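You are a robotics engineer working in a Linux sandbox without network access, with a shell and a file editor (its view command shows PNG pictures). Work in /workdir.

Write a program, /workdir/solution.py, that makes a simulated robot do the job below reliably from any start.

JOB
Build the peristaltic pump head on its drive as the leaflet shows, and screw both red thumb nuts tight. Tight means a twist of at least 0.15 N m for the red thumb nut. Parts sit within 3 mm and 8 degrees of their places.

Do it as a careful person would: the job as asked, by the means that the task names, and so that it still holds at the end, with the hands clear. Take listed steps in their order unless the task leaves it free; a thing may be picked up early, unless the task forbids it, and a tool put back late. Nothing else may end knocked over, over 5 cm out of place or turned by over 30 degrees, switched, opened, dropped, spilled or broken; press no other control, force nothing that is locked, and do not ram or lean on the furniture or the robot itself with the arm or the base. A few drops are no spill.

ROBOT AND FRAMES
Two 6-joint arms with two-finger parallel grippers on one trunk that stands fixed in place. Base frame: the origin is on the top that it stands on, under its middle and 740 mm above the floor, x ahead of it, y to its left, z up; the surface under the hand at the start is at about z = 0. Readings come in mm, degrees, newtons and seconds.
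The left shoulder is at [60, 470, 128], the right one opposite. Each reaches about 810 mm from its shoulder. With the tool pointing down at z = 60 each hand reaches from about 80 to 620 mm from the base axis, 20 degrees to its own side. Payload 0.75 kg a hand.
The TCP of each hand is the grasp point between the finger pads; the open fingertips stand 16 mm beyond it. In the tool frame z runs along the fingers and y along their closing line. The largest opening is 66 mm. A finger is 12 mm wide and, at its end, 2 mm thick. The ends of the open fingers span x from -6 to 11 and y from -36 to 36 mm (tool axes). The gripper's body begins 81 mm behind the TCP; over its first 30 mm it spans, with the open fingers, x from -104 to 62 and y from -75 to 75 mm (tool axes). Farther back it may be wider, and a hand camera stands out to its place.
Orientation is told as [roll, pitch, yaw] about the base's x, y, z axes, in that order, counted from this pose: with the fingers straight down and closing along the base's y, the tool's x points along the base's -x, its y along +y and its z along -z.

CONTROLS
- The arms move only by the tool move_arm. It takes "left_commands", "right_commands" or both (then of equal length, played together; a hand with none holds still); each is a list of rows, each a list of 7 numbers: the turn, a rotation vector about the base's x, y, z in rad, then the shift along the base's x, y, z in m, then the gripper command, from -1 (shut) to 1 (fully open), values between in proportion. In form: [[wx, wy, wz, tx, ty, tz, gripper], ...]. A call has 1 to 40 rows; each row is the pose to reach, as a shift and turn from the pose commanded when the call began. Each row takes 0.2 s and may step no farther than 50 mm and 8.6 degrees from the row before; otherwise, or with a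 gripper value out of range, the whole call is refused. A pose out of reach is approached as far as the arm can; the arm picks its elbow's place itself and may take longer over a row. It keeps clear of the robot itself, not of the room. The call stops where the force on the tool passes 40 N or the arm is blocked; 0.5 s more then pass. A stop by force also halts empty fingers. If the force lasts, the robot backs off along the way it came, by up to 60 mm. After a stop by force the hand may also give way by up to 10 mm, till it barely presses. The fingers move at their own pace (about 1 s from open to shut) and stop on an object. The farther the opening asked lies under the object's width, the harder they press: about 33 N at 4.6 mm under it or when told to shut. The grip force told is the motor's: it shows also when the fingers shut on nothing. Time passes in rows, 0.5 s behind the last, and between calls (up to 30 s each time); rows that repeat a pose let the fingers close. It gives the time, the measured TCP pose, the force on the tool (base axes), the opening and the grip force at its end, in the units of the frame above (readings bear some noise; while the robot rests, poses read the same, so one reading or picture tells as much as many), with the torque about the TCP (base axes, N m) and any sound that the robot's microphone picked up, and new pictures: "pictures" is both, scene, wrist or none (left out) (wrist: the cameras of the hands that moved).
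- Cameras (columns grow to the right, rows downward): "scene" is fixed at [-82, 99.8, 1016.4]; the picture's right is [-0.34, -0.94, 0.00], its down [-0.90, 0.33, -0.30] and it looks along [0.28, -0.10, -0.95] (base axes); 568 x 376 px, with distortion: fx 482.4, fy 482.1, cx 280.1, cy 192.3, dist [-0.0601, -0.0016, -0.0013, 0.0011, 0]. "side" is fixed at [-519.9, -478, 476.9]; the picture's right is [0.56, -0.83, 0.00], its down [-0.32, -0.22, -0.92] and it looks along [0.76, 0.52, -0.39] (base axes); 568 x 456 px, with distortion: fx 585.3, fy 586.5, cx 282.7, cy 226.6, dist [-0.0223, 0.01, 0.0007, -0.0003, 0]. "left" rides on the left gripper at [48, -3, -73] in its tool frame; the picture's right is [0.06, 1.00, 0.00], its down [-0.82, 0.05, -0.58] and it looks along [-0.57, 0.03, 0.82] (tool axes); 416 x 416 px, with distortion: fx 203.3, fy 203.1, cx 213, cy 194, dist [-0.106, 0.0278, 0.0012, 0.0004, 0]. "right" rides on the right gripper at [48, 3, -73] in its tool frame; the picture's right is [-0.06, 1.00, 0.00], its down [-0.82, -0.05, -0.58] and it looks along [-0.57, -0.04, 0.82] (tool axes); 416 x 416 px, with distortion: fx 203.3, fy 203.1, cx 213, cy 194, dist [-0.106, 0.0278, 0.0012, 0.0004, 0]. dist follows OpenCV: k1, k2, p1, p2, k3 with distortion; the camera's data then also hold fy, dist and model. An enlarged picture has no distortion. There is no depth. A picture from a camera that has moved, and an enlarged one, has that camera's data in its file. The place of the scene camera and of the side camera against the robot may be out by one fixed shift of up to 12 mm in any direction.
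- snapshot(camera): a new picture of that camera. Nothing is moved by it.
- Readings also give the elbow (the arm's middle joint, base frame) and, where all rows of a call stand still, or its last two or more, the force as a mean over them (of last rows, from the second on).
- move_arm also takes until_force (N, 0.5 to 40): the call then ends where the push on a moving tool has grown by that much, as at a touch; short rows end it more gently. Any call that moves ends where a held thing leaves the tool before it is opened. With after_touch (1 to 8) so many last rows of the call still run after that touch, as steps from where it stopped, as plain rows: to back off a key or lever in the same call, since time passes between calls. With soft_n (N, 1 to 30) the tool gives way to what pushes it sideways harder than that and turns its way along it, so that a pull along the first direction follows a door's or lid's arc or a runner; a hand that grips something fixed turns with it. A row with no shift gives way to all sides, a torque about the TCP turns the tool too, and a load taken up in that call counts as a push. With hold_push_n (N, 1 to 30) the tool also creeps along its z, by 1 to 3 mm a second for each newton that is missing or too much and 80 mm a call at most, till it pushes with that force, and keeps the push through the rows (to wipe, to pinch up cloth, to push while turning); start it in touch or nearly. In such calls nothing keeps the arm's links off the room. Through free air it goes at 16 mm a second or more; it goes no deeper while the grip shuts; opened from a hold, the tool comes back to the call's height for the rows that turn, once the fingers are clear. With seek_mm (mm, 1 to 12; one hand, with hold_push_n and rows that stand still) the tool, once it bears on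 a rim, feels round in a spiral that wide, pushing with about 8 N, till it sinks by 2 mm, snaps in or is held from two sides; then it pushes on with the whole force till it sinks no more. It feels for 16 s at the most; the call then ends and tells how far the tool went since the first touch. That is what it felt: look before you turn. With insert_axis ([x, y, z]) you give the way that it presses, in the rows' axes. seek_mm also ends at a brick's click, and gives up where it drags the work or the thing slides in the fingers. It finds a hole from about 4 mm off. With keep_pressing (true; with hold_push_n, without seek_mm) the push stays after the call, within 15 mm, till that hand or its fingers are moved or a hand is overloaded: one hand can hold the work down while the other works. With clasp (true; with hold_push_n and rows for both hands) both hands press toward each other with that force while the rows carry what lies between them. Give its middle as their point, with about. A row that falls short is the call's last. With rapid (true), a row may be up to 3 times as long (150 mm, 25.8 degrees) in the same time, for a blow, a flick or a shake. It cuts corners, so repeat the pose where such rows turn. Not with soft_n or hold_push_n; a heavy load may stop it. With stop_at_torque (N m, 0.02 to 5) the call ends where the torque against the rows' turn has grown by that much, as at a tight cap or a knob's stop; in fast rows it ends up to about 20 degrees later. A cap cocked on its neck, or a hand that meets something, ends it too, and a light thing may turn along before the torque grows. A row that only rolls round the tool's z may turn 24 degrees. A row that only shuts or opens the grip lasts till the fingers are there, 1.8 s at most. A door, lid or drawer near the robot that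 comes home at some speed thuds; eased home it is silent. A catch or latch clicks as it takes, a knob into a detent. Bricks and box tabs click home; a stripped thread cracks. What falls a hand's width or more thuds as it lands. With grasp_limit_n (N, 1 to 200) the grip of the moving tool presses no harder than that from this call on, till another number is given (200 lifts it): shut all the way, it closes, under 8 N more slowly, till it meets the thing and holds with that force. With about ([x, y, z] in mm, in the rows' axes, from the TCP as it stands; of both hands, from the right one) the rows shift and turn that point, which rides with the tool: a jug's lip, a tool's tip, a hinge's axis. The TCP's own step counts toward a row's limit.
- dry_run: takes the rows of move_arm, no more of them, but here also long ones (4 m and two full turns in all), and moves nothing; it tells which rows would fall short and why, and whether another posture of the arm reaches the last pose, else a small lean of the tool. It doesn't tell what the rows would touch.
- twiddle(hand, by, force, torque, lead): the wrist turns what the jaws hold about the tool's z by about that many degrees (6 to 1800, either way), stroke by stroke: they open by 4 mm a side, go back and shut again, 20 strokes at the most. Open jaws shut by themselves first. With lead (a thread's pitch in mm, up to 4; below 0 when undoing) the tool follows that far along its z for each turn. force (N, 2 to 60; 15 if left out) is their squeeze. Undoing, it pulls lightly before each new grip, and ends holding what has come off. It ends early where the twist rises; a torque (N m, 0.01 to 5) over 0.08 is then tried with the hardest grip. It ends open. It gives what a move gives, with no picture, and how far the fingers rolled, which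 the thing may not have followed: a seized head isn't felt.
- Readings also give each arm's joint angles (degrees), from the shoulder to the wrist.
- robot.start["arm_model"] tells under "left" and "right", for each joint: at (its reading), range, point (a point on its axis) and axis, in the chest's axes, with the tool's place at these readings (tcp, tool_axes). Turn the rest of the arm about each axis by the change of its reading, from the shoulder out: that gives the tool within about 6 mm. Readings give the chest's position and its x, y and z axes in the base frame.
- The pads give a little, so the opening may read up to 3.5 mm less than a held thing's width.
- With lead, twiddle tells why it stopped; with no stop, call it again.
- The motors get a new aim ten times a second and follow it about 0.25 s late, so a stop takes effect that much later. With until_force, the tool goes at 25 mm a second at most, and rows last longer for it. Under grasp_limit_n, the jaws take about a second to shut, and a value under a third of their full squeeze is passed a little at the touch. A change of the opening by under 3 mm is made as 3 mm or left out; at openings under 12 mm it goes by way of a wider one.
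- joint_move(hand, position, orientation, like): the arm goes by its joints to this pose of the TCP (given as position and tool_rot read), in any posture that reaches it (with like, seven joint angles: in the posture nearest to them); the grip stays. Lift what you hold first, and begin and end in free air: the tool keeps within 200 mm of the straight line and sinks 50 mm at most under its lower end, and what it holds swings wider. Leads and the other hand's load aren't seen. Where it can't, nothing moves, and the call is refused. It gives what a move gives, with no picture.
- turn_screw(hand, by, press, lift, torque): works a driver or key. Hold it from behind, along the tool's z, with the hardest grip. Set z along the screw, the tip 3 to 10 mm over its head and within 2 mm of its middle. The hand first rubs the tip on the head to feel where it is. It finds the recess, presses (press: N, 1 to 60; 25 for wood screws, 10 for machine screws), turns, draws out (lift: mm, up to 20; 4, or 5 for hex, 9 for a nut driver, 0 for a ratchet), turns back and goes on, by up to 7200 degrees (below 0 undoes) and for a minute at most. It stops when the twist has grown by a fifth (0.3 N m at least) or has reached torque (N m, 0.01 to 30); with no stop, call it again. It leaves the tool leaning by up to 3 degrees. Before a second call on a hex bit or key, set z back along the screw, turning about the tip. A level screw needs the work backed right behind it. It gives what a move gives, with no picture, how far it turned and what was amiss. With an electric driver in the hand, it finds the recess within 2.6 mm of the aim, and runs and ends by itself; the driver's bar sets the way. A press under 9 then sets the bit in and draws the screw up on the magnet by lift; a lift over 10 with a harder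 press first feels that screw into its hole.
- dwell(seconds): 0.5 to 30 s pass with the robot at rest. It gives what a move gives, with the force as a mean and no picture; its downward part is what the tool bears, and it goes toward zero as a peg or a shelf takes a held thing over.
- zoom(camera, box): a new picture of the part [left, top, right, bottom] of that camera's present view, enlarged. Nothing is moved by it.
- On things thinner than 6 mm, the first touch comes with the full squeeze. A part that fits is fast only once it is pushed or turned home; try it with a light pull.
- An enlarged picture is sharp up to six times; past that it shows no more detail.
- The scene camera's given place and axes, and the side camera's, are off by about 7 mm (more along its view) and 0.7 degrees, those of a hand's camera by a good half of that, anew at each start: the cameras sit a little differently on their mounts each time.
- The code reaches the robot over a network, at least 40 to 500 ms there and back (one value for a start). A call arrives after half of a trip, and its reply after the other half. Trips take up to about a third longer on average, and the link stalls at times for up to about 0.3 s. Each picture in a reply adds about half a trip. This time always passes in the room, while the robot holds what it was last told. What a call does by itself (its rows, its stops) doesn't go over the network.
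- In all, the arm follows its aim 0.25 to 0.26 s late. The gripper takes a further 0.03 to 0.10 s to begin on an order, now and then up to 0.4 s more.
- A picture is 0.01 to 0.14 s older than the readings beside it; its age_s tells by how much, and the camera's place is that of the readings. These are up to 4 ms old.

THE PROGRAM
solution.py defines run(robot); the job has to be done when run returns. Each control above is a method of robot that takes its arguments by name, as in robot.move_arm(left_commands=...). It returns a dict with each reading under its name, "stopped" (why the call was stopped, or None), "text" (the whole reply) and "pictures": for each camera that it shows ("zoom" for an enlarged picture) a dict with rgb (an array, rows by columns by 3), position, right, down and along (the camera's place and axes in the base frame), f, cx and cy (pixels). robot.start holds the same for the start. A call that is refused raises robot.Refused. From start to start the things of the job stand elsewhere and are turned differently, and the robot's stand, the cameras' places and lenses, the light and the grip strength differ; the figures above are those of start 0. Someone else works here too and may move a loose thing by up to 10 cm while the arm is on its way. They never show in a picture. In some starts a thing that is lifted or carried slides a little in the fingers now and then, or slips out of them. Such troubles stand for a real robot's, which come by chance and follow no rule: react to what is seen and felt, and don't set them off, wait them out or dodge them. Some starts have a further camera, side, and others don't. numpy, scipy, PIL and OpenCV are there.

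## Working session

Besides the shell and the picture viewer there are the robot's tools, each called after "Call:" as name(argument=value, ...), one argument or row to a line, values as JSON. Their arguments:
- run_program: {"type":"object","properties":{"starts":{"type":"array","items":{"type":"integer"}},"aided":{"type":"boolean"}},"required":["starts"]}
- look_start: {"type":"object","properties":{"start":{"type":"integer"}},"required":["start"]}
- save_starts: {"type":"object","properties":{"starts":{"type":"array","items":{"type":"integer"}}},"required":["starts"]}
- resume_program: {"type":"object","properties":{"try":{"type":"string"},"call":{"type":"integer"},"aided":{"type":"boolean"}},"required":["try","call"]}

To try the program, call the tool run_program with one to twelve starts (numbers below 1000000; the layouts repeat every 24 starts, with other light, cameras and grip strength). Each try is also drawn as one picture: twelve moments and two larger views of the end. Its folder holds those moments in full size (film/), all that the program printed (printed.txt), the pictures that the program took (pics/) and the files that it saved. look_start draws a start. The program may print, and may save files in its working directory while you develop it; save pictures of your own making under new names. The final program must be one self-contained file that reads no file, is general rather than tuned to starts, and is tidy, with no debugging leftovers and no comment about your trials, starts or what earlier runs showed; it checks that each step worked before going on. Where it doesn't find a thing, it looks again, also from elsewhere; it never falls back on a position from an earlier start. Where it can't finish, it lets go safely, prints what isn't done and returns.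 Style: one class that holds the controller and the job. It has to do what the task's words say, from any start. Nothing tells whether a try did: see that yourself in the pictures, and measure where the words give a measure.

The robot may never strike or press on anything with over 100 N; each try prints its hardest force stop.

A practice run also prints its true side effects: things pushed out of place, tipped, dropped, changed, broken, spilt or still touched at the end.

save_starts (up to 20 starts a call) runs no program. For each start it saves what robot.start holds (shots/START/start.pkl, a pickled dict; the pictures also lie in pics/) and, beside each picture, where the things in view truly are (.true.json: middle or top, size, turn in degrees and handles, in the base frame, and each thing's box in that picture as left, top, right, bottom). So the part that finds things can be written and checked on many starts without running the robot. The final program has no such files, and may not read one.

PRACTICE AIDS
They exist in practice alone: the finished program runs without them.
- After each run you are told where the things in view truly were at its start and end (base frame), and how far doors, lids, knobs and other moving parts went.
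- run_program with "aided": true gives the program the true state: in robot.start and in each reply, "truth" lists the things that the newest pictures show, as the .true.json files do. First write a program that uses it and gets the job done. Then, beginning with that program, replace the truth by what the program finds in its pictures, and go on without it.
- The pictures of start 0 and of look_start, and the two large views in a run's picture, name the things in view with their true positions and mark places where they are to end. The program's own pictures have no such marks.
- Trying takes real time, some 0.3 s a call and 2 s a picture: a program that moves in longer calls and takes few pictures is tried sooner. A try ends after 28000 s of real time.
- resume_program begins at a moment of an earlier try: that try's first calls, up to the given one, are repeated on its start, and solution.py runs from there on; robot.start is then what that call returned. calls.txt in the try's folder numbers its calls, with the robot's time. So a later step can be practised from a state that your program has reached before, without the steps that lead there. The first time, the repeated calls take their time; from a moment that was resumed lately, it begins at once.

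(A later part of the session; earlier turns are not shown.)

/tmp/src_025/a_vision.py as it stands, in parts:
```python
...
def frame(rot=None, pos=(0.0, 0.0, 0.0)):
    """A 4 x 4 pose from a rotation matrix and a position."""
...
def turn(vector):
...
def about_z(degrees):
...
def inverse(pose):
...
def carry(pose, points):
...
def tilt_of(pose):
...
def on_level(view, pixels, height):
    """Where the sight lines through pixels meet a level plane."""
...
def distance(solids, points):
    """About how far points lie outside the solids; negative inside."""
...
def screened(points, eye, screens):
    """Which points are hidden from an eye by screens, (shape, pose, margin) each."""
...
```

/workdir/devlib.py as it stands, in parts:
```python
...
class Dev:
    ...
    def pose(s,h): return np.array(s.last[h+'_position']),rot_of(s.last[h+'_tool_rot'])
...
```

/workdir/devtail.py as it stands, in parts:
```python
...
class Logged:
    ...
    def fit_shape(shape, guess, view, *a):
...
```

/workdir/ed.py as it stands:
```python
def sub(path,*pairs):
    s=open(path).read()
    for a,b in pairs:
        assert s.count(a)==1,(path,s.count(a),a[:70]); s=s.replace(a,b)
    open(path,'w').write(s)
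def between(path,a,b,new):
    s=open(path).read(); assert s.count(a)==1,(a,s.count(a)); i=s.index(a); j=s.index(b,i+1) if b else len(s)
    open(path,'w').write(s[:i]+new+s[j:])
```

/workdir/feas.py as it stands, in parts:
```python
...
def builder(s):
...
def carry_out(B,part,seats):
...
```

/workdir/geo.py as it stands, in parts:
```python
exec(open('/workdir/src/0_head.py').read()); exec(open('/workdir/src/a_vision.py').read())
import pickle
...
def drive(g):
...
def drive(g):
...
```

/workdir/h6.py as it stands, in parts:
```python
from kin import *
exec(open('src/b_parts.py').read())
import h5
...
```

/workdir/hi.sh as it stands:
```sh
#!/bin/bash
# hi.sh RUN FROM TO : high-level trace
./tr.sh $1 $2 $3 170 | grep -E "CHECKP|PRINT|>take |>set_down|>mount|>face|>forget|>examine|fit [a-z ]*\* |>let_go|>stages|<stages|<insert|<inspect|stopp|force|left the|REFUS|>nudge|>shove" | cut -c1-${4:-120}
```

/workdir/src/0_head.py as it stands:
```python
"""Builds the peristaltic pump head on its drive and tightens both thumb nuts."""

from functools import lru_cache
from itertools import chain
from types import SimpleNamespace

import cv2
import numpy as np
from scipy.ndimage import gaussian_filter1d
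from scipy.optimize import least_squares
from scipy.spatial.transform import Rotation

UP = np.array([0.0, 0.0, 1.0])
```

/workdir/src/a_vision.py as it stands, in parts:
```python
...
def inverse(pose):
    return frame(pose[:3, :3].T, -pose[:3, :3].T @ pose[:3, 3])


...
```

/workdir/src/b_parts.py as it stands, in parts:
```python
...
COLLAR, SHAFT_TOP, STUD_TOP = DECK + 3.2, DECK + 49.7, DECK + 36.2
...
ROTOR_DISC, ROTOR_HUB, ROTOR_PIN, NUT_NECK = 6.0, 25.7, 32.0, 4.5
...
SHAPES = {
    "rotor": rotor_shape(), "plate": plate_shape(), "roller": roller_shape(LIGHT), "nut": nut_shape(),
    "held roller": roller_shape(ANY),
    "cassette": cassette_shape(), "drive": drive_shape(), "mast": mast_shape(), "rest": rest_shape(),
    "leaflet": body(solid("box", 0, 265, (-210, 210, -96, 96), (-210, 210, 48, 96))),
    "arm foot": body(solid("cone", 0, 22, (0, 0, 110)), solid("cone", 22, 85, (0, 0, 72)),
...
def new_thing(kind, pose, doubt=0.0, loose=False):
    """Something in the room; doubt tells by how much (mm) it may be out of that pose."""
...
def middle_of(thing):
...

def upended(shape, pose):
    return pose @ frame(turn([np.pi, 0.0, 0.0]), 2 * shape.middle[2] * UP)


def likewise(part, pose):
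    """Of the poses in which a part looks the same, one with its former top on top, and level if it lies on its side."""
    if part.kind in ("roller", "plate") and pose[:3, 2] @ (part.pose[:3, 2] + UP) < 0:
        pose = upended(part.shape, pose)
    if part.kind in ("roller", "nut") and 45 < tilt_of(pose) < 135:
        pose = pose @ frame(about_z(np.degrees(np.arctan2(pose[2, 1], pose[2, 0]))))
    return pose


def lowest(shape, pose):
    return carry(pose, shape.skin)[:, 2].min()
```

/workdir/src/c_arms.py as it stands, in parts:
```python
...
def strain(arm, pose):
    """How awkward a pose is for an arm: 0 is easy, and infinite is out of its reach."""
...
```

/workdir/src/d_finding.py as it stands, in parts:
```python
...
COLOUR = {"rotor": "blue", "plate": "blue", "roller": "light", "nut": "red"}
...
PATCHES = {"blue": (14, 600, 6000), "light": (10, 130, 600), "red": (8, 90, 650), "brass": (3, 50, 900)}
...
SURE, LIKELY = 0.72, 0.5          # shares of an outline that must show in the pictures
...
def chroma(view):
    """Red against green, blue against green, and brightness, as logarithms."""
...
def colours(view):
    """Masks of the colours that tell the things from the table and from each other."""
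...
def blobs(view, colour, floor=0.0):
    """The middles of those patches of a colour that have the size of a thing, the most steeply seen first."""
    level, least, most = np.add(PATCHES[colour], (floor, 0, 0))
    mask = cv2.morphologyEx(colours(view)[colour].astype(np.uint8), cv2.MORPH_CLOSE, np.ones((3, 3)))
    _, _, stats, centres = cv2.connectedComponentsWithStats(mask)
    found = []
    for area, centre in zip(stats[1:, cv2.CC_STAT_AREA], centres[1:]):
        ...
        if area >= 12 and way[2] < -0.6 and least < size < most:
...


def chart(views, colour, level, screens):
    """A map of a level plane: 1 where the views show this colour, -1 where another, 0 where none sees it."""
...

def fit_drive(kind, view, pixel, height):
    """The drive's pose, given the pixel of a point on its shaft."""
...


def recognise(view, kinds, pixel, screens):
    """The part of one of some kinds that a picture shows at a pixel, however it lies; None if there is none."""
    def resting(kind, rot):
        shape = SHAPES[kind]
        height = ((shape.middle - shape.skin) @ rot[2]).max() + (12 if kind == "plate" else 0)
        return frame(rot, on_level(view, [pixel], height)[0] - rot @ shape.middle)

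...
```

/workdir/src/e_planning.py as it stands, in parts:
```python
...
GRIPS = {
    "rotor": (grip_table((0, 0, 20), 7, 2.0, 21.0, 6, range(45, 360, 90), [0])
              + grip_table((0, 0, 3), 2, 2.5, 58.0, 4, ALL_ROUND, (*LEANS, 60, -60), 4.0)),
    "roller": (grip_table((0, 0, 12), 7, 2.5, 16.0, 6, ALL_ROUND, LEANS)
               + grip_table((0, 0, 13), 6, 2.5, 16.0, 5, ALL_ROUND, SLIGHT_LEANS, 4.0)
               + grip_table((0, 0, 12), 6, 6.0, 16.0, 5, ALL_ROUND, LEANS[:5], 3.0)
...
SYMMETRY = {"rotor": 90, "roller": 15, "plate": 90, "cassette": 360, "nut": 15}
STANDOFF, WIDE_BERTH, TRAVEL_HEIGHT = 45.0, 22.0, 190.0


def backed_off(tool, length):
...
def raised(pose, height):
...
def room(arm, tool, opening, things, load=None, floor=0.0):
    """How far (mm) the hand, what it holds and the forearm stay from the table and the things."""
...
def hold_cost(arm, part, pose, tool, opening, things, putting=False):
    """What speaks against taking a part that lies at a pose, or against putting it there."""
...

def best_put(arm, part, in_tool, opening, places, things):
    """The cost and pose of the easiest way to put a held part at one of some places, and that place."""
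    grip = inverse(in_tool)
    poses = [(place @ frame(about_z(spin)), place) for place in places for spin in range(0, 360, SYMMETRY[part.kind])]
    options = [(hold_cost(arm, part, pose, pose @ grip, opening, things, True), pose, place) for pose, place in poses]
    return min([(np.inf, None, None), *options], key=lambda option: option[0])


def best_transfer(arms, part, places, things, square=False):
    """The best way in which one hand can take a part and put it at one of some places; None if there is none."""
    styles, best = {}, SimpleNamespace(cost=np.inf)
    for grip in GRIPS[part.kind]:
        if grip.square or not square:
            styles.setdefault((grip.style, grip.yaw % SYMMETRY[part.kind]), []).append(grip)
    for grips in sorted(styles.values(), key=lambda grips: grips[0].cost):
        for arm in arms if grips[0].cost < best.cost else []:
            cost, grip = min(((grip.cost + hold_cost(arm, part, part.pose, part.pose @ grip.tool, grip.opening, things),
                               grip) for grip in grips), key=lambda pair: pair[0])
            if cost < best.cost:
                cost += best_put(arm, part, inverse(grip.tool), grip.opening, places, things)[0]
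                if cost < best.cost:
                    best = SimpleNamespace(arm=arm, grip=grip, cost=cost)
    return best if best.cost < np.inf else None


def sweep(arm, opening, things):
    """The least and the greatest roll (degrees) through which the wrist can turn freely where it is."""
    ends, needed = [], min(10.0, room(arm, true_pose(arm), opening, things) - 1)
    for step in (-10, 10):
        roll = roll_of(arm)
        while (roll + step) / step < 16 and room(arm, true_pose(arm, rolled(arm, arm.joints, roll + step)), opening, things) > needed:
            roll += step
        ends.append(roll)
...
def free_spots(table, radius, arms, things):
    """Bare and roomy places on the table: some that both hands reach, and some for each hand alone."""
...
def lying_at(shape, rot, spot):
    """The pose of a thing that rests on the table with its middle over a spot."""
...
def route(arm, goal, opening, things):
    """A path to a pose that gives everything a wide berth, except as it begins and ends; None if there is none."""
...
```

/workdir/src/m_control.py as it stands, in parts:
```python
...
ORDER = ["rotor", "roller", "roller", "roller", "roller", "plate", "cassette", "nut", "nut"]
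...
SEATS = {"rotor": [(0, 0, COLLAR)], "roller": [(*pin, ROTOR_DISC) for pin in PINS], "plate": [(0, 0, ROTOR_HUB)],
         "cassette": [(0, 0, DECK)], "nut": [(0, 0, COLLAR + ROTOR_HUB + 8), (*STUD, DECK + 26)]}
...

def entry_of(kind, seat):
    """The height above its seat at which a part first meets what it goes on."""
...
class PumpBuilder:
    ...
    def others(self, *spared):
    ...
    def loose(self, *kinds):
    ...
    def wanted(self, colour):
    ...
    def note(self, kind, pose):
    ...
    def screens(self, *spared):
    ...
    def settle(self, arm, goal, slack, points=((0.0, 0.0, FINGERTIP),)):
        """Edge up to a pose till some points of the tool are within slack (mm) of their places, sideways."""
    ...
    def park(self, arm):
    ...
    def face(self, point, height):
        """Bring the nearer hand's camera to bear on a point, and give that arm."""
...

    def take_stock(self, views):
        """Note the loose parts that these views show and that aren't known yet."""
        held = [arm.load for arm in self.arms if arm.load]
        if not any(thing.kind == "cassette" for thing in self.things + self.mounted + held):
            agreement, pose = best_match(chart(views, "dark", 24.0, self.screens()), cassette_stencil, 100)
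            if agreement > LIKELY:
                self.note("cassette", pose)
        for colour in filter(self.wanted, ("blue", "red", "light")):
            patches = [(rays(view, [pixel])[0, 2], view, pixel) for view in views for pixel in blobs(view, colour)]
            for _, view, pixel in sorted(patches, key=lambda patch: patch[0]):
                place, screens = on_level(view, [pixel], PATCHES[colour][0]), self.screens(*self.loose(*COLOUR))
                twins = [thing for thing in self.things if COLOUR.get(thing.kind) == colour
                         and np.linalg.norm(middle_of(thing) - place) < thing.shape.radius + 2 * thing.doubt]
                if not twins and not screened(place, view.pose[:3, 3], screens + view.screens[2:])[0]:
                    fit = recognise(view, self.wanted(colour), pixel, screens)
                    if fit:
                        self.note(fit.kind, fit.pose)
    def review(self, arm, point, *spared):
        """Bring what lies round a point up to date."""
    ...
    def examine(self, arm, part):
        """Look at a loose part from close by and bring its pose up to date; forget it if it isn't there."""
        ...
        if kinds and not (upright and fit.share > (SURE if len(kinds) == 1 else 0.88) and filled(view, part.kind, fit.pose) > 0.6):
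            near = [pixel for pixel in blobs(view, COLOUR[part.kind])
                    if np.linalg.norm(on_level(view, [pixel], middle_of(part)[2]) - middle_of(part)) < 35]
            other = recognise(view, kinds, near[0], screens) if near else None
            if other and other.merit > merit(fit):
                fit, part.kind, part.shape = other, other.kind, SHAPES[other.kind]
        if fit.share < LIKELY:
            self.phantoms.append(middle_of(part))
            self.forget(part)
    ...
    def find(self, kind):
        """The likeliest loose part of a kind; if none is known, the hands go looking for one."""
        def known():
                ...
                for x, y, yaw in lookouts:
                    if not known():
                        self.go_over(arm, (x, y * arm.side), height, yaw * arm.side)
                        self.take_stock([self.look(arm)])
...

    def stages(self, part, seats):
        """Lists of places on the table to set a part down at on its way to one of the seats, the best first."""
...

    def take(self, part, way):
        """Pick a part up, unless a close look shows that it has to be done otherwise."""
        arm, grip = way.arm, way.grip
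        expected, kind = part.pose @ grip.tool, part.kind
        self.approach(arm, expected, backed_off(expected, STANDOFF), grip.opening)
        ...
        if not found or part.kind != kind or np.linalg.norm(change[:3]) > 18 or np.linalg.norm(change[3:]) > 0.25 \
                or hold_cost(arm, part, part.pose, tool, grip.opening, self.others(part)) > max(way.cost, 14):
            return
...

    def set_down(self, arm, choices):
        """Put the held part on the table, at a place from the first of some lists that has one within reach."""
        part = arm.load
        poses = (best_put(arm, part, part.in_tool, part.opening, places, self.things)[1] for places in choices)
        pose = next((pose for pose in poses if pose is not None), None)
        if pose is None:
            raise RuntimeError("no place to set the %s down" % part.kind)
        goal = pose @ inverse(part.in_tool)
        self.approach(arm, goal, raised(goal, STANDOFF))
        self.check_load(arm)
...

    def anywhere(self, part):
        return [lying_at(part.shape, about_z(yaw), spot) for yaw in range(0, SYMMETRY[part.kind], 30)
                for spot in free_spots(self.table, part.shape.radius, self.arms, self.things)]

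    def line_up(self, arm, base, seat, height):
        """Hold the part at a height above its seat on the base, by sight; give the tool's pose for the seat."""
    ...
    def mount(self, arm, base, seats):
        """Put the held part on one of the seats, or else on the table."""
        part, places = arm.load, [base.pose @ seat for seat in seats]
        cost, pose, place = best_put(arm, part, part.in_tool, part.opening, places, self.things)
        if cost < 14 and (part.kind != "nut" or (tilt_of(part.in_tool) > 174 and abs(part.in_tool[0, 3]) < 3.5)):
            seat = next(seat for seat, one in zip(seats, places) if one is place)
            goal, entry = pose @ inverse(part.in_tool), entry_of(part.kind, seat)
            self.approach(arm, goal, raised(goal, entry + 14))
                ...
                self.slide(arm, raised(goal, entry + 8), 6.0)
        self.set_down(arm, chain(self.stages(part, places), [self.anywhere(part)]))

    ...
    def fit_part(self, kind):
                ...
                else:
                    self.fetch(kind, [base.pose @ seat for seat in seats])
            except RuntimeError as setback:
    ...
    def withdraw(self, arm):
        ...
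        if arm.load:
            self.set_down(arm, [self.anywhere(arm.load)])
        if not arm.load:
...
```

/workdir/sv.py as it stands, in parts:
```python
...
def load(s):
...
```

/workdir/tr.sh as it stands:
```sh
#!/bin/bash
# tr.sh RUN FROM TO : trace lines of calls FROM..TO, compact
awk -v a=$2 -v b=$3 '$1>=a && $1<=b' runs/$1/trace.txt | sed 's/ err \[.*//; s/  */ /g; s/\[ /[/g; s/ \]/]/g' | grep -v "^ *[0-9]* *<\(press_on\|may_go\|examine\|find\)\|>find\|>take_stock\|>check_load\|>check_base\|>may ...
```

View /tmp/a.png

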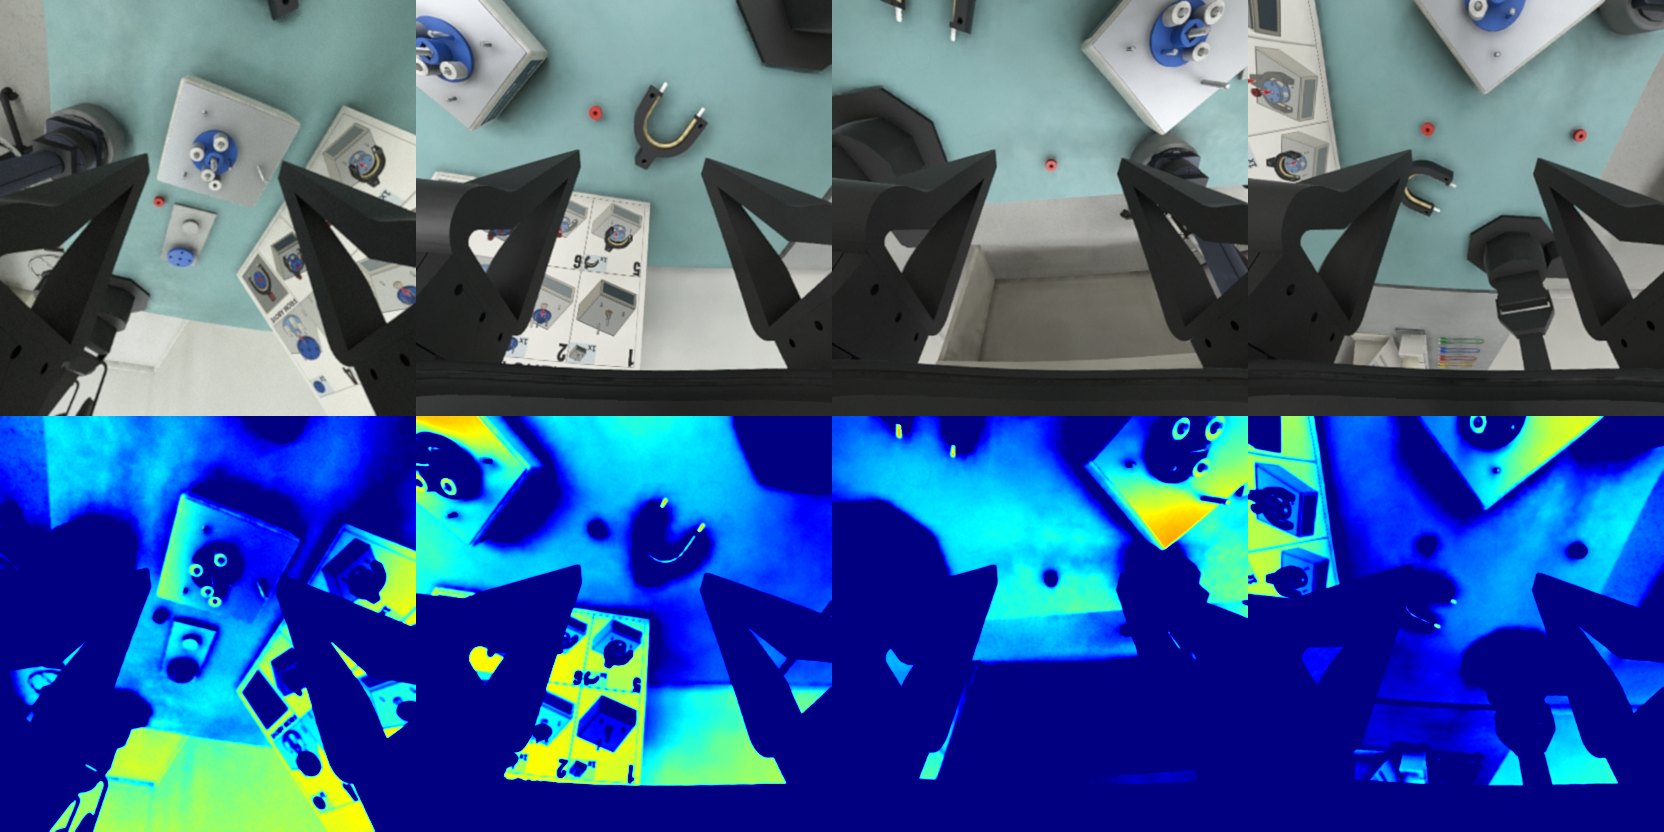

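```bash
cd /workdir && cp -r src /tmp/src_ctx9 && mkdir -p backup && cp -r src backup/src_ctx9 && cat feas.py && ./tr.sh 036_start253 1 2000 140 | tail -22
```

```text
from lib import *
from lay import layout
KIND={'rotor':'rotor','rotor plate':'plate','roller':'roller','red thumb nut':'nut','tube cassette':'cassette'}
def world(s):
    L=[]
    for k in (s,s+24):
        for t in layout(k):
            if not any(u['name']==t['name'] and np.hypot(*np.subtract(u['centre'],t['centre'])[:2])<8 for u in L): L.append(t)
    things=[new_thing('mast',np.eye(4),6)]
    for t in L:
        R=about_z(t['yaw']); c=np.array([*t['centre'][:2],0.]); n=t['name']
        if 'drive' in n: drive=new_thing('drive',frame(R,c-R@[0,14,0])); things.append(drive)
        elif 'leafl' in n: things.append(new_thing('leaflet',frame(R,c),10))
        elif 'rest' in n: things.append(new_thing('rest',frame(R,c),1.5))
        elif n=='tube cassette': things.append(new_thing('cassette',frame(R,c-R@[0,13,0]),1.5,True))
        elif n in KIND: things.append(new_thing(KIND[n],frame(R,c+UP*18*(n=='rotor plate')),1.5,True))
    return things,drive
def put(arm,pose): arm.joints=joints_along(arm,glide(arm,true_pose(arm),pose))[-1]
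def builder(s):
    st=pickle.load(open('shots/0/start.pkl','rb')); B=PumpBuilder(SimpleNamespace(start=st))
    things,B.drive=world(s); B.things=things+B.feet; B.mast=things[0]; B.mast.doubt=1.5
    P=np.dstack([GROUND,np.full(GROUND.shape[:2],3.)])
    B.table=np.where((GROUND[...,0]>-115)&(GROUND[...,0]<540)&(np.abs(GROUND[...,1])<600)&(np.min([distance(t.shape.solids,carry(inverse(t.pose),P)) for t in B.things],axis=0)>3),1.,-1.).astype(np.float32)
    return B
park=lambda a:tool_pose([200,360*a.side,300],-45*a.side)
def carry_out(B,part,seats):
    tag=''
    for k in range(5):
        way=B.way_for(part,seats)
        if not way and part.kind=='roller' and tilt_of(part.pose)>45: part.pose=likewise(part,upended(part.shape,part.pose)); way=B.way_for(part,seats)
        if not way: B.things=B.others(part); return tag+'NOGRIP%s'%part.pose[:2,3].round(),None
        a=way.arm; tool=part.pose@way.grip.tool; put(a,park(a))
        r1=route(a,backed_off(tool,STANDOFF),66,B.things); B.things=B.others(part)
        put(a,raised(tool,30)); part.in_tool=inverse(way.grip.tool); a.load=part
        c,pose,place=best_put(a,part,part.in_tool,way.grip.opening,seats,B.things)
        direct=c<14 and (part.kind!='nut' or way.grip.square)
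        if not direct:
            pose=next((p for p in (best_put(a,part,part.in_tool,way.grip.opening,pl,B.things)[1] for pl in chain(B.stages(part,seats),[B.anywhere(part)])) if p is not None),None)
            if pose is None: a.load=None; return tag+'NOPUT',None
        r2=route(a,raised(pose,50)@inverse(part.in_tool),20,B.things); a.load=None
        tag+='%s%d/%.0f%s'%(a.name[0],way.grip.lean,way.cost,'' if r1 and r2 else 'NOROUTE%d%d'%(bool(r1),bool(r2)))
        part.pose,part.doubt=likewise(part,pose),0; B.things.append(part)
        if direct: part.loose=False; return tag,place
        tag+='>(%.0f,%.0f)'%tuple(pose[:2,3])
    return tag+'LOOP',None
if __name__=='__main__':
  for s in map(int,sys.argv[1:]):
    B=builder(s); out=[]
    seats={k:[B.drive.pose@frame(None,np.add(o,(0,0,COLLAR*(k in('roller','plate'))))) for o in v] for k,v in SEATS.items()}
    for kind in ORDER:
        parts=B.loose(kind)
        if not parts: out.append(kind[:3]+':hid'); continue
        t0=time.time(); tag,place=carry_out(B,parts[0],seats[kind])
        if place is None: place=seats[kind][0]
        seats[kind]=[x for x in seats[kind] if x is not place]
        out.append('%s:%s%s'%(kind[:3],tag,'[%.0fs]'%(time.time()-t0) if time.time()-t0>20 else ''))
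    print(s,*out,flush=True)
1222 <sight_drive .
1222 PRINT the drive had to be looked for anew
1223 mv 1 went [0.5 0.3 2.2] off [0.5 0.3 2.2 -0.3 -0.1 0.1] F [1.4 -4.2 -0.3] w 31.9 j-0 M0.02 
1224 mv 1 went [0. 0.1 0.3] off [0. 0.1 0.3 -0. -0. -0.] F [1.8 -2.5 0.] w 31.9 j-0 M-0.04 
1224 >travel L [86.9 59.2 164.3] 32.4
1225 mv 7 went [-141. -107.4 -105.7] off [1.5 0.4 -0.4 0.2 0.1 -0.1] F [-0.2 8.3 -2.5] w 31.9 j-25 M0.00 
1226 fit drive with cassette 0.05/3 at [268.8 92.3 -1.5] yaw 15.6 tilt 0.0 d [-0. -3. -0. -0. -0. -0.]
1226 >face [268.8 95.3 -1.4] 270
1226 >go_over L [229.4 166.1 -1.4] 268.6 -60.9
1226 >travel L [229.4 166.1 268.6] 66.0
1227 mv 6 went [140.1 107. 103.6] off [-1. 0.6 -1. -0. 0.1 -0.1] F [-1. -0.3 -4.4] w 66.1 j-0 M0.02 
1227 <face L
1228 >sight_drive L .
1228 fit drive with cassette* 0.75/704 at [269.1 95. 0.5] yaw 15.5 tilt 0.5 d [-0.4 3.4 0.5 0.3 -0.5 15.5]
1229 fit drive with cassette 0.77/725 at [269.2 95.6 -1.4] yaw 15.7 tilt 0.8 d [0. 0.6 -1.9 0.4 0.3 0.2]
1229 <sight_drive .
1229 PRINT the drive had to be looked for anew
1230 mv 1 went [0.4 0.8 1.9] off [0.4 0.8 1.9 -0.1 -0.1 -0.] F [-0.3 0.8 -4.1] w 31.9 j-0 M-0.02 
1231 mv 23 went [-1.5 -0.2 122.4] off [16.5 6. -35.5 2.3 -5.4 -0.3] F [-3.5 8. -10.2] w 31.9 j-1 M-0.03 
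1231 Traceback (most recent call last):
1231 PRINT thin_reach(arm, nut.pose[:3, 3] + 42 * UP, heading_of(true_pose(arm)))), nut.opening)
1231 cpu 229
```

```bash
cd /workdir && export OMP_NUM_THREADS=1; cat > /tmp/v.py <<'EOF'
from lib import *
for d in sorted(glob.glob('/workdir/runs/03[356]_start*')):
    try: st=pickle.load(open(d+'/state.pkl','rb'))
    except Exception: continue
    R=st['drive'].pose[:3,:3]; n=open(d+'/trace.txt').read().count('>check_base')
    print(d[-12:],n,'%.1e'%np.abs(R.T@R-np.eye(3)).max(),'%.1e'%max([np.abs(t.pose[:3,:3].T@t.pose[:3,:3]-np.eye(3)).max() for t in st['mounted']],default=0),end=' | ')
EOF
python3 /tmp/v.py
```

```text
033_start219 18 2.4e-07 2.4e-07 | 033_start221 27 2.8e-03 2.8e-03 | 033_start224 23 2.0e-05 2.0e-05 | 033_start226 26 5.2e-04 6.4e-04 | 033_start235 25 1.4e-04 1.5e-04 | 033_start239 22 3.9e-06 5.6e-06 | 035_start216 26 4.8e-04 5.5e-04 | 035_start222 29 1.0e-02 1.0e-02 | 035_start223 22 2.4e-06 2.5e-06 | 035_start225 22 1.2e-05 1.2e-05 | 035_start227 23 2.0e-05 2.0e-05 | 035_start228 28 4.1e-03 4.7e-03 | 035_start229 24 6.8e-05 7.6e-05 | 035_start232 24 6.2e-05 6.2e-05 | 035_start233 27 2.4e-03 2.4e-03 | 035_start234 22 9.0e-06 9.0e-06 | 035_start237 23 1.1e-04 1.1e-04 | 035_start243 25 1.4e-04 1.4e-04 | 036_start240 8 9.0e-13 9.3e-13 | 036_start247 10 9.9e-12 9.9e-12 | 036_start251 27 3.9e-03 3.9e-03 | 036_start253 37 7.6e+05 7.7e+05 | 036_start256 8 6.8e-13 7.2e-13 | 036_start261 22 2.6e-06 2.6e-06 | 
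```

```bash
cd /workdir && export OMP_NUM_THREADS=1; cat > /tmp/e.py <<'EOF'
from ed import *
sub('src/a_vision.py',("    return frame(pose[:3, :3].T, -pose[:3, :3].T @ pose[:3, 3])\n","    return np.linalg.inv(pose)\n"))

# ---- planning
between('src/e_planning.py','def best_put(','def sweep(','''def best_put(arm, part, in_tool, opening, places, things):
    """The easiest way to put a held part at one of some places, each given with the cost of going on from there."""
    best, grip = SimpleNamespace(cost=np.inf), inverse(in_tool)
    for onward, place in sorted(places, key=lambda pair: pair[0]):
        for spin in range(0, 360, SYMMETRY[part.kind]) if onward + 1 < best.cost else []:
            pose = place @ frame(about_z(spin))
            cost = onward + hold_cost(arm, part, pose, pose @ grip, opening, things, True)
            if cost < best.cost:
                best = SimpleNamespace(cost=cost, pose=pose, place=place)
    return best


def best_transfer(arms, part, places, things, square=False):
    """The best way in which one hand can take a part and put it at one of some places; its cost may be infinite."""
    styles, best = {}, SimpleNamespace(cost=np.inf)
    for grip in GRIPS[part.kind]:
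        if grip.square or not square:
            styles.setdefault((grip.style, grip.yaw % SYMMETRY[part.kind]), []).append(grip)
    ends = [part.pose] + [upended(part.shape, part.pose)] * (part.kind == "roller" and is_lying(part.pose))
    onward = min([cost for cost, _ in places], default=np.inf)
    for grips, arm, pose in product(sorted(styles.values(), key=lambda grips: grips[0].cost), arms, ends):
        if grips[0].cost + onward < best.cost:
            cost, grip = min(((grip.cost + hold_cost(arm, part, pose, pose @ grip.tool, grip.opening, things), grip)
                              for grip in grips), key=lambda pair: pair[0])
            if cost + onward < best.cost:
                cost += best_put(arm, part, inverse(grip.tool), grip.opening, places, things).cost
                if cost < best.cost:
                    best = SimpleNamespace(arm=arm, grip=grip, pose=pose, cost=cost)
    return best


''')
sub('src/e_planning.py',("STANDOFF, WIDE_BERTH, TRAVEL_HEIGHT = 45.0, 22.0, 190.0\n",
"STANDOFF, WIDE_BERTH, TRAVEL_HEIGHT = 45.0, 22.0, 190.0\nEASY, DETOUR = 14.0, 5.0          # costs: the most for a way that is taken at once, and that of a change of grip\n"))
sub('src/0_head.py',("from itertools import chain","from itertools import product"))
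sub('src/b_parts.py',("def upended(shape, pose):","def is_lying(pose):\n    return 45 < tilt_of(pose) < 135\n\n\ndef upended(shape, pose):"),
 ('''("roller", "nut") and 45 < tilt_of(pose) < 135:''','''("roller", "nut") and is_lying(pose):'''))

m='src/m_control.py'
between(m,'    def stages(self','    def take(self','''    def bare_places(self, part):
        """Poses in which a part may stand at free spots of the table."""
        return [lying_at(part.shape, about_z(yaw), spot)
                for spot in free_spots(self.table, part.shape.radius, self.arms, self.others(part))
                for yaw in range(0, SYMMETRY[part.kind], 30)]

    def stages(self, part, seats):
        """Places on the table for a part on its way to one of the seats, each with the cost of going on from there."""
        def costed(place, goals, square=False):
            way = best_transfer(self.arms, new_thing(part.kind, place), goals, self.others(part), square)
            return DETOUR + way.cost, place

        stages = [costed(place, seats, part.kind == "nut") for place in self.bare_places(part)]
        if part.kind in ("roller", "nut") and tilt_of(part.pose) > 45:
            stages += [costed(lying_at(part.shape, about_z(yaw) @ turn([0, -np.pi / 2, 0]), place[:3, 3]), [(cost, place)])
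                       for cost, place in stages[7:] for yaw in range(0, 360, 30)]
        return stages

    def way_for(self, part, seats):
        """The best way to take a part, straight to one of the seats or by way of the table; None if there is none."""
        way = best_transfer(self.arms, part, seats, self.others(part), part.kind == "nut")
        if way.cost > EASY:
            way = min(way, best_transfer(self.arms, part, self.stages(part, seats), self.others(part)),
                      key=lambda way: way.cost)
        return way if way.cost < np.inf else None

    def fetch(self, kind, seats):
        """Take one step toward having a part of this kind in a hand."""
        part = self.find(kind)
        way = self.way_for(part, seats) if not part.doubt or tilt_of(part.pose) < 5 else None
        if way:
            self.take(part, way)
        elif part.doubt:
            arm = self.face(middle_of(part), 90)
            if self.examine(arm, part):
                self.review(arm, middle_of(part), part)
        else:
            part.strikes += 3

''')
sub(m,("        arm, grip = way.arm, way.grip\n","        arm, grip, part.pose = way.arm, way.grip, way.pose\n"),
 ("> max(way.cost, 14):","> max(way.cost, EASY):"),
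 ('''    def set_down(self, arm, choices):
        """Put the held part on the table, at a place from the first of some lists that has one within reach."""
        part = arm.load
        poses = (best_put(arm, part, part.in_tool, part.opening, places, self.things)[1] for places in choices)
        pose = next((pose for pose in poses if pose is not None), None)
        if pose is None:
            raise RuntimeError("no place to set the %s down" % part.kind)
        goal = pose @ inverse(part.in_tool)
''','''    def set_down(self, arm, stages=()):
        """Put the held part on the table, at one of some stages if the hand gets there."""
        part = arm.load
        places = [*stages, *((100.0, place) for place in self.bare_places(part))]
        put = best_put(arm, part, part.in_tool, part.opening, places, self.things)
        if put.cost == np.inf:
            raise RuntimeError("no place to set the %s down" % part.kind)
        goal = put.pose @ inverse(part.in_tool)
'''),
 ('''        goal = pose @ inverse(part.in_tool)
        self.settle(arm, raised(goal, 12), 2.0)''','''        goal = put.pose @ inverse(part.in_tool)
        self.settle(arm, raised(goal, 12), 2.0)'''),
 ('''    def anywhere(self, part):
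        return [lying_at(part.shape, about_z(yaw), spot) for yaw in range(0, SYMMETRY[part.kind], 30)
                for spot in free_spots(self.table, part.shape.radius, self.arms, self.things)]

''',''),
 ('''        part, places = arm.load, [base.pose @ seat for seat in seats]
        cost, pose, place = best_put(arm, part, part.in_tool, part.opening, places, self.things)
        if cost < 14 and (''','''        part, places = arm.load, places_of(base, seats)
        put = best_put(arm, part, part.in_tool, part.opening, places, self.things)
        if put.cost < EASY and ('''),
 ('''            seat = next(seat for seat, one in zip(seats, places) if one is place)
            goal, entry = pose @ inverse''','''            seat = next(seat for seat, (_, place) in zip(seats, places) if place is put.place)
            goal, entry = put.pose @ inverse'''),
 ("self.set_down(arm, chain(self.stages(part, places), [self.anywhere(part)]))","self.set_down(arm, self.stages(part, places))"),
 ("self.fetch(kind, [base.pose @ seat for seat in seats])","self.fetch(kind, places_of(base, seats))"),
 ("self.set_down(arm, [self.anywhere(arm.load)])","self.set_down(arm)"),
 ('''def entry_of(kind, seat):''','''def places_of(base, seats):
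    """Where seats on a base are, as places from which a part has no farther to go."""
    return [(0.0, base.pose @ seat) for seat in seats]


def entry_of(kind, seat):'''))
EOF
python3 /tmp/e.py && cat > /tmp/e2.py <<'EOF'
from ed import *
between('feas.py','def carry_out','if __name__','''def carry_out(B,part,seats):
    tag=''; places=[(0.,s) for s in seats]
    for k in range(6):
        way=B.way_for(part,places)
        if not way: B.things=B.others(part); return tag+'NOGRIP%s'%part.pose[:2,3].round(),None
        part.pose=way.pose; a=way.arm; tool=part.pose@way.grip.tool; put(a,park(a))
        r1=route(a,backed_off(tool,STANDOFF),66,B.things); B.things=B.others(part)
        put(a,raised(tool,30)); part.in_tool=inverse(way.grip.tool); a.load=part
        p=best_put(a,part,part.in_tool,way.grip.opening,places,B.things)
        direct=p.cost<14 and (part.kind!='nut' or way.grip.square)
        if not direct:
            p=best_put(a,part,part.in_tool,way.grip.opening,B.stages(part,places)+[(100.,x) for x in B.bare_places(part)],B.things)
            if p.cost==np.inf: a.load=None; return tag+'NOPUT',None
        pose=p.pose; r2=route(a,raised(pose,50)@inverse(part.in_tool),20,B.things); a.load=None
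        tag+='%s%d/%.0f%s'%(a.name[0],way.grip.lean,way.cost,'' if r1 and r2 else 'NOROUTE%d%d'%(bool(r1),bool(r2)))
        part.pose,part.doubt=likewise(part,pose),0; B.things.append(part)
        if direct: part.loose=False; return tag,p.place
        tag+='>(%.0f,%.0f)'%tuple(pose[:2,3])
    return tag+'LOOP',None
''')
EOF
python3 /tmp/e2.py; (timeout 550 python3 feas.py 0 1 2 3 4 5 6 7 8 9 10 11 > /tmp/f1.txt 2>&1 &  timeout 550 python3 feas.py 12 13 14 15 16 17 18 19 20 21 22 23 > /tmp/f2.txt 2>&1; wait); cat /tmp/f1.txt /tmp/f2.txt
```

```text
Traceback (most recent call last):
  File "/workdir/feas.py", line 52, in <module>
    t0=time.time(); tag,place=carry_out(B,parts[0],seats[kind])
                              ~~~~~~~~~^^^^^^^^^^^^^^^^^^^^^^^^
  File "/workdir/feas.py", line 29, in carry_out
    way=B.way_for(part,places)
  File "/workdir/src/m_control.py", line 394, in way_for
    way = best_transfer(self.arms, part, seats, self.others(part), part.kind == "nut")
  File "/workdir/src/e_planning.py", line 100, in best_transfer
    ends = [part.pose] + [upended(part.shape, part.pose)] * (part.kind == "roller" and is_lying(part.pose))
                         ~~~~~~~~~~~~~~~~~~~~~~~~~~~~~~~~~^~~~~~~~~~~~~~~~~~~~~~~~~~~~~~~~~~~~~~~~~~~~~~~~~
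TypeError: can't multiply sequence by non-int of type 'numpy.bool'
Traceback (most recent call last):
  File "/workdir/feas.py", line 52, in <module>
    t0=time.time(); tag,place=carry_out(B,parts[0],seats[kind])
                              ~~~~~~~~~^^^^^^^^^^^^^^^^^^^^^^^^
  File "/workdir/feas.py", line 29, in carry_out
    way=B.way_for(part,places)
  File "/workdir/src/m_control.py", line 394, in way_for
    way = best_transfer(self.arms, part, seats, self.others(part), part.kind == "nut")
  File "/workdir/src/e_planning.py", line 100, in best_transfer
    ends = [part.pose] + [upended(part.shape, part.pose)] * (part.kind == "roller" and is_lying(part.pose))
                         ~~~~~~~~~~~~~~~~~~~~~~~~~~~~~~~~~^~~~~~~~~~~~~~~~~~~~~~~~~~~~~~~~~~~~~~~~~~~~~~~~~
TypeError: can't multiply sequence by non-int of type 'numpy.bool'
```

```bash
cd /workdir && export OMP_NUM_THREADS=1; cat > /tmp/e.py <<'EOF'
from ed import *
sub('src/e_planning.py',('''    ends = [part.pose] + [upended(part.shape, part.pose)] * (part.kind == "roller" and is_lying(part.pose))
''','''    ends = [part.pose, upended(part.shape, part.pose)] if part.kind == "roller" and is_lying(part.pose) else [part.pose]
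'''))
EOF
python3 /tmp/e.py; (timeout 550 python3 feas.py 0 1 2 3 4 5 6 7 8 9 10 11 > /tmp/f1.txt 2>&1 &  timeout 550 python3 feas.py 12 13 14 15 16 17 18 19 20 21 22 23 > /tmp/f2.txt 2>&1; wait); cat /tmp/f1.txt /tmp/f2.txt
```

```text
0 rot:r0/4 rol:r0/4 rol:r0/5 rol:r-15/8 rol:r-15/9 pla:r-15/3 cas:l0/3 nut:l0/6 nut:l0/6
1 rot:r0/2 rol:r15/7 rol:r0/4 rol:r0/5 rol:r0/5 pla:r0/2 cas:l0/3 nut:l0/6 nut:l0/10
2 rot:l0/9 rol:r0/4 rol:r0/4 rol:l15/10 rol:l30/14 pla:l-15/3 cas:r0/4 nut:r0/6 nut:r0/6
3 rot:r0/2 rol:r15/7 rol:r0/4 rol:r-15/7 rol:r0/5 pla:r0/2 cas:l0/3 nut:r4/45>(64,-208)r0/6 nut:l0/6
4 rot:l0/3 rol:l0/6 rol:r30/11 rol:l-45/14[39s] rol:r0/15>(208,-28)l0/5[70s] pla:r-30/6 cas:l0/3 nut:l0/6 nut:l0/6
5 rot:r0/9>(148,-64)l0/2[28s] rol:l0/4 rol:l0/4 rol:r30/12 rol:l15/7 pla:r30/6 cas:l15/7 nut:l0/14 nut:l0/6
6 rot:r0/9>(196,-28)l0/2 rol:l0/4 rol:l0/4 rol:l-15/7 rol:l0/5 pla:r-30/6 cas:l30/19 nut:l0/8 nut:l0/6
7 rot:r0/9 rol:l0/4 rol:r15/8 rol:l-15/7 rol:r-15/12 pla:r-15/3 cas:l0/3 nut:l0/8 nut:l0/7
8 rot:r0/6 rol:r0/4 rol:r0/7 rol:r0/10 rol:r-15/8 pla:r-15/3 cas:l0/5 nut:l0/6 nut:l0/6
9 rot:r0/9>(112,-52)l0/2[21s] rol:r15/7 rol:r15/7 rol:l-30/10 rol:l-15/7 pla:r-15/3 cas:l0/3 nut:l0/6 nut:l0/6
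10 rot:r0/3 rol:r0/4 rol:r0/4 rol:r0/7 rol:r0/7 pla:r0/2 cas:l0/3 nut:l0/6 nut:l0/7
11 rot:r0/10 rol:r0/6 rol:l0/4 rol:r15/9 rol:r-15/13 pla:r-15/3 cas:l15/7 nut:l0/6 nut:l0/6
12 rot:r0/2 rol:r0/4 rol:r-15/7 rol:r0/5 rol:r15/7 pla:r0/2 cas:l0/5 nut:l0/8 nut:l0/17>(88,56)r0/6
13 rot:r0/9>(124,-52)l0/2 rol:r30/10 rol:l0/4 rol:l-15/7 rol:l0/5 pla:l-30/6 cas:l0/3 nut:l0/6 nut:l0/6
14 rot:r0/10 rol:r0/6 rol:r15/8 rol:r-15/9 rol:r-15/13 pla:r-15/3 cas:l0/4 nut:l0/6 nut:l0/7
15 rot:r0/2 rol:r0/4 rol:r0/4 rol:r0/5 rol:r15/7 pla:r0/2 cas:l0/3 nut:l0/6 nut:l0/17>(148,56)r0/6
16 rot:r0/6 rol:r0/5 rol:l0/4 rol:l0/5 rol:r15/7 pla:r-15/3 cas:l0/4 nut:l0/6 nut:l0/9
17 rot:r0/10>(100,32)l0/3[35s] rol:l15/7 rol:r30/10 rol:l0/5 rol:l0/5 pla:r-15/4 cas:l0/3 nut:l0/6 nut:l0/6
18 rot:r0/9>(280,-16)l0/2[33s] rol:l0/4 rol:l-45/13 rol:l-15/7 rol:l-30/11 pla:l-15/5 cas:l0/3 nut:l0/6 nut:l0/6
19 rot:r0/4 rol:r-15/7 rol:l0/4 rol:r0/6 rol:l15/7 pla:r-15/3 cas:l0/3 nut:l0/6 nut:l0/6
20 rot:r0/9>(124,56)l0/2[23s] rol:r15/7 rol:r15/7 rol:l0/5 rol:r-15/12 pla:r-15/3 cas:l-15/5 nut:l15/19>(124,20)r0/6[20s] nut:l0/6
21 rot:r0/9>(88,-64)l0/2[34s] rol:l0/4 rol:l0/4 rol:l-45/13 rol:l15/7 pla:r-15/5 cas:l0/4 nut:l0/6 nut:l0/6
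22 rot:r0/26>(268,-28)l0/2[44s] rol:l0/4 rol:l0/5 rol:r-30/14 rol:l0/5 pla:r-30/6 cas:l-15/5 nut:l0/6 nut:l0/6
23 rot:r0/18 rol:r0/4 rol:r0/4 rol:r15/7 rol:r0/5 pla:r0/2 cas:l15/8 nut:l0/12 nut:l45/31>(40,-184)r0/6
```

```bash
cd /workdir && export OMP_NUM_THREADS=1; cat > /tmp/v.py <<'EOF'
from feas import *
wf=PumpBuilder.way_for
def way_for(self,part,seats):
    d=best_transfer(self.arms,part,seats,self.others(part),part.kind=='nut')
    if d.cost>EASY:
        s=best_transfer(self.arms,part,self.stages(part,seats),self.others(part))
        for tag,w in(('direct',d),('staged',s)):
            if w.cost<np.inf:
                tool=w.pose@w.grip.tool
                print('  ',part.kind,tag,w.arm.name,w.grip.style,'cost %.1f grip %.1f take %.1f strain %.1f room %.1f'%(w.cost,w.grip.cost,hold_cost(w.arm,part,w.pose,tool,w.grip.opening,self.others(part)),strain(w.arm,tool),room(w.arm,tool,w.grip.opening,self.others(part))))
        w=min(d,s,key=lambda w:w.cost); return w if w.cost<np.inf else None
    return d
PumpBuilder.way_for=way_for
for s in map(int,sys.argv[1:]):
    B=builder(s); out=[]
    seats={k:[B.drive.pose@frame(None,np.add(o,(0,0,COLLAR*(k in('roller','plate'))))) for o in v] for k,v in SEATS.items()}
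    for kind in ORDER:
        parts=B.loose(kind)
        if not parts: continue
        tag,place=carry_out(B,parts[0],seats[kind])
        seats[kind]=[x for x in seats[kind] if x is not place]; out.append(tag)
    print(s,*out,flush=True)
EOF
(python3 /tmp/v.py 4 > /tmp/f1.txt & python3 /tmp/v.py 6 23 > /tmp/f2.txt; wait); cat /tmp/f1.txt /tmp/f2.txt; for r in 035_start222 033_start239; do ./hi.sh $r 1 600 | grep -E ">take |>set_down" | tr '\n' ';'; echo; done
```

```text
   roller direct left (16.0, 1.0, -45) cost 14.0 grip 7.2 take 2.5 strain 0.1 room 4.6
   roller staged right (16.0, 7, 0) cost 14.5 grip 0.0 take 2.2 strain 0.0 room 5.0
   roller staged right (16.0, 7, 0) cost 14.6 grip 0.0 take 2.2 strain 0.0 room 5.0
4 l0/3 l0/6 r30/11 l-45/14 r0/15>(208,-28)l0/5 r-30/6 l0/3 l0/6 l0/6
   rotor direct right (58.0, 2, 30) cost 55.3 grip 6.8 take 41.9 strain 0.1 room -1.5
   rotor staged right (21.0, 7, 0) cost 9.2 grip 0.0 take 0.9 strain 0.0 room 13.0
   cassette direct left (24.0, 9, 30) cost 19.3 grip 2.8 take 12.8 strain 0.2 room 5.5
   cassette staged left (24.0, 9, 30) cost 25.8 grip 2.8 take 12.8 strain 0.2 room 5.5
6 r0/9>(196,-28)l0/2 l0/4 l0/4 l-15/7 l0/5 r-30/6 l30/19 l0/8 l0/6
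   rotor direct right (21.0, 7, 0) cost 18.2 grip 0.0 take 16.6 strain 0.0 room 2.1
   rotor staged right (21.0, 7, 0) cost 25.0 grip 0.0 take 16.6 strain 0.0 room 2.1
   nut staged left (20.4, 2.0, 45) cost 30.8 grip 7.2 take 8.3 strain 0.0 room 3.3
23 r0/18 r0/4 r0/4 r15/7 r0/5 r0/2 l15/8 l0/12 l45/31>(40,-184)r0/6
 23 >take rotor[18.9 -218.1 -5.4] .; 37 >set_down R <itertools.chain object at 0x7f0d27528a60>; 44 >take rotor[160.8 -63.5 0.4] .; 75 >take roller[289.2 -31.1 -2.8] .; 97 >take roller[115.4 142.9 -2.5] .;100 >take roller[127.5 207.6 -0.2] .;131 >take roller[123.5 -15.4 -1.8] .;163 >take roller[243.1 -95.7 -1.9] .;187 >take plate[167.1 -255.6 12.] .;240 >take cassette[151.1 302.6 -0.8] .;274 >take nut[56.4 164.8 -2.] .;399 >take nut[21.5 305.6 -4.5] .;
 27 >take rotor[73.7 -321.7 15.5] .; 54 >take roller[69.6 67.9 -1.] .; 78 >take roller[79.7 -169.4 -2.] .;107 >take roller[78.3 -310.5 -2.3] .;171 >take roller[336.2 -379.8 -1.7] .;195 >take plate[218.4 -299.6 16.2] .;224 >take cassette[284. 156. 0.] .;252 >take nut[107.9 354.9 -2.6] .;262 >set_down L <itertools.chain object at 0x7f0271577f40>;269 >take nut[81.7 150.5 -2.5] .;371 >take nut[111.4 94.6 -0.9] .;
```

```bash
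cd /workdir && export OMP_NUM_THREADS=1; cat > /tmp/e.py <<'EOF'
from ed import *
d='src/d_finding.py'
sub(d,('''    mask = cv2.morphologyEx(colours(view)[colour].astype(np.uint8), cv2.MORPH_CLOSE, np.ones((3, 3)))
''','''    mask = colours(view)[colour]
    if colour == "light" and floor:       # only its brightness tells a roller from the grey things
        disc = cv2.getStructuringElement(cv2.MORPH_ELLIPSE, (int(22 * view.focal[0] / (view.pose[2, 3] - level)),) * 2)
        mask = mask & (cv2.morphologyEx(chroma(view)[..., 2], cv2.MORPH_TOPHAT, disc) > 0.12)
    mask = cv2.morphologyEx(mask.astype(np.uint8), cv2.MORPH_CLOSE, np.ones((3, 3)))
'''),
('def recognise(view, kinds, pixel, screens):','def recognise(view, kinds, pixel, screens, floor):'),
('''        height = ((shape.middle - shape.skin) @ rot[2]).max() + (12 if kind == "plate" else 0)
''','''        height = ((shape.middle - shape.skin) @ rot[2]).max() + max(floor, 12 if kind == "plate" else 0)
'''),
('''def fit_drive(''','''def either_way_up(fit, view, screens):
    """The better of a nut's fit and the fit with its neck at the other end."""
    guess = upended(SHAPES["nut"], fit.pose) @ frame(None, -NUT_NECK * UP)
    return max(fit, fit_shape(SHAPES["nut"], guess, view, (2, 1, 0.6), (3, 3, 3, 1.5, 1.5, 3), screens), key=merit)


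def fit_drive('''))
sub('src/b_parts.py',('''def lowest(shape, pose):''','''def floor_under(point, things):
    """The height of the highest fixed thing below a point, or else of the table."""
    heights = np.arange(0.0, point[2])
    line = point * [1, 1, 0] + heights[:, None] * UP
    return max(heights[distance(thing.shape.solids, carry(inverse(thing.pose), line)) < 0.5].max(initial=0.0)
               for thing in things if not thing.loose)


def lowest(shape, pose):'''))
m='src/m_control.py'
sub(m,('''    def take_stock(self, views):
        """Note the loose parts that these views show and that aren't known yet."""
''','''    def take_stock(self, views, floor=0.0):
        """Note the loose parts that these views show on the table, or at a higher level, and that aren't known yet."""
'''),
('''chart(views, "dark", 24.0, self.screens()), cassette_stencil, 100)
            if agreement > LIKELY:
                self.note("cassette", pose)''','''chart(views, "dark", floor + 24, self.screens()), cassette_stencil, 100)
            if agreement > LIKELY:
                self.note("cassette", raised(pose, floor))'''),
('''view, pixel) for view in views for pixel in blobs(view, colour)]''','''view, pixel) for view in views for pixel in blobs(view, colour, floor)]'''),
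('''                place, screens = on_level(view, [pixel], PATCHES[colour][0]), self.screens(*self.loose(*COLOUR))
''','''                place, screens = on_level(view, [pixel], floor + PATCHES[colour][0]), self.screens(*self.loose(*COLOUR))
'''),
('''                if not twins and not screened(place, view.pose[:3, 3], screens + view.screens[2:])[0]:
                    fit = recognise(view, self.wanted(colour), pixel, screens)
''','''                if not twins and floor_under(place[0], self.things) > floor - 4 \\
                        and not screened(place, view.pose[:3, 3], screens + view.screens[2:])[0]:
                    fit = recognise(view, self.wanted(colour), pixel, screens, floor)
'''),
('''            near = [pixel for pixel in blobs(view, COLOUR[part.kind])
                    if np.linalg.norm(on_level(view, [pixel], middle_of(part)[2]) - middle_of(part)) < 35]
            other = recognise(view, kinds, near[0], screens) if near else None
''','''            floor = floor_under(middle_of(part), self.things)
            near = [pixel for pixel in blobs(view, COLOUR[part.kind], floor)
                    if np.linalg.norm(on_level(view, [pixel], middle_of(part)[2]) - middle_of(part)) < 35]
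            other = recognise(view, kinds, near[0], screens, floor) if near else None
'''),
('''        if fit.share < LIKELY:
            self.phantoms.append''','''        if part.kind == "nut":
            fit = either_way_up(fit, view, screens)
        if fit.share < LIKELY:
            self.phantoms.append'''),
('''        if not known():
            raise LookupError("no %s is to be seen''','''            for thing, yaw in product(self.fixed(*TOPS), (0, 120)):
                if not known():
                    self.search_top(thing, yaw + height)
        if not known():
            raise LookupError("no %s is to be seen'''))
EOF
sed -n '/def find(self/,/def check_load/p' src/m_control.py | head -5; grep -n "def rest_shape" -A3 src/b_parts.py | head -3
```

```text
    def find(self, kind):
        """The likeliest loose part of a kind; if none is known, the hands go looking for one."""
        def known():
            return [part for part in self.loose(kind) if part.strikes < 6]

128:def rest_shape():
129-    """The slab with two pedestals that the plate lies on."""
130-    shape = new_shape()
```

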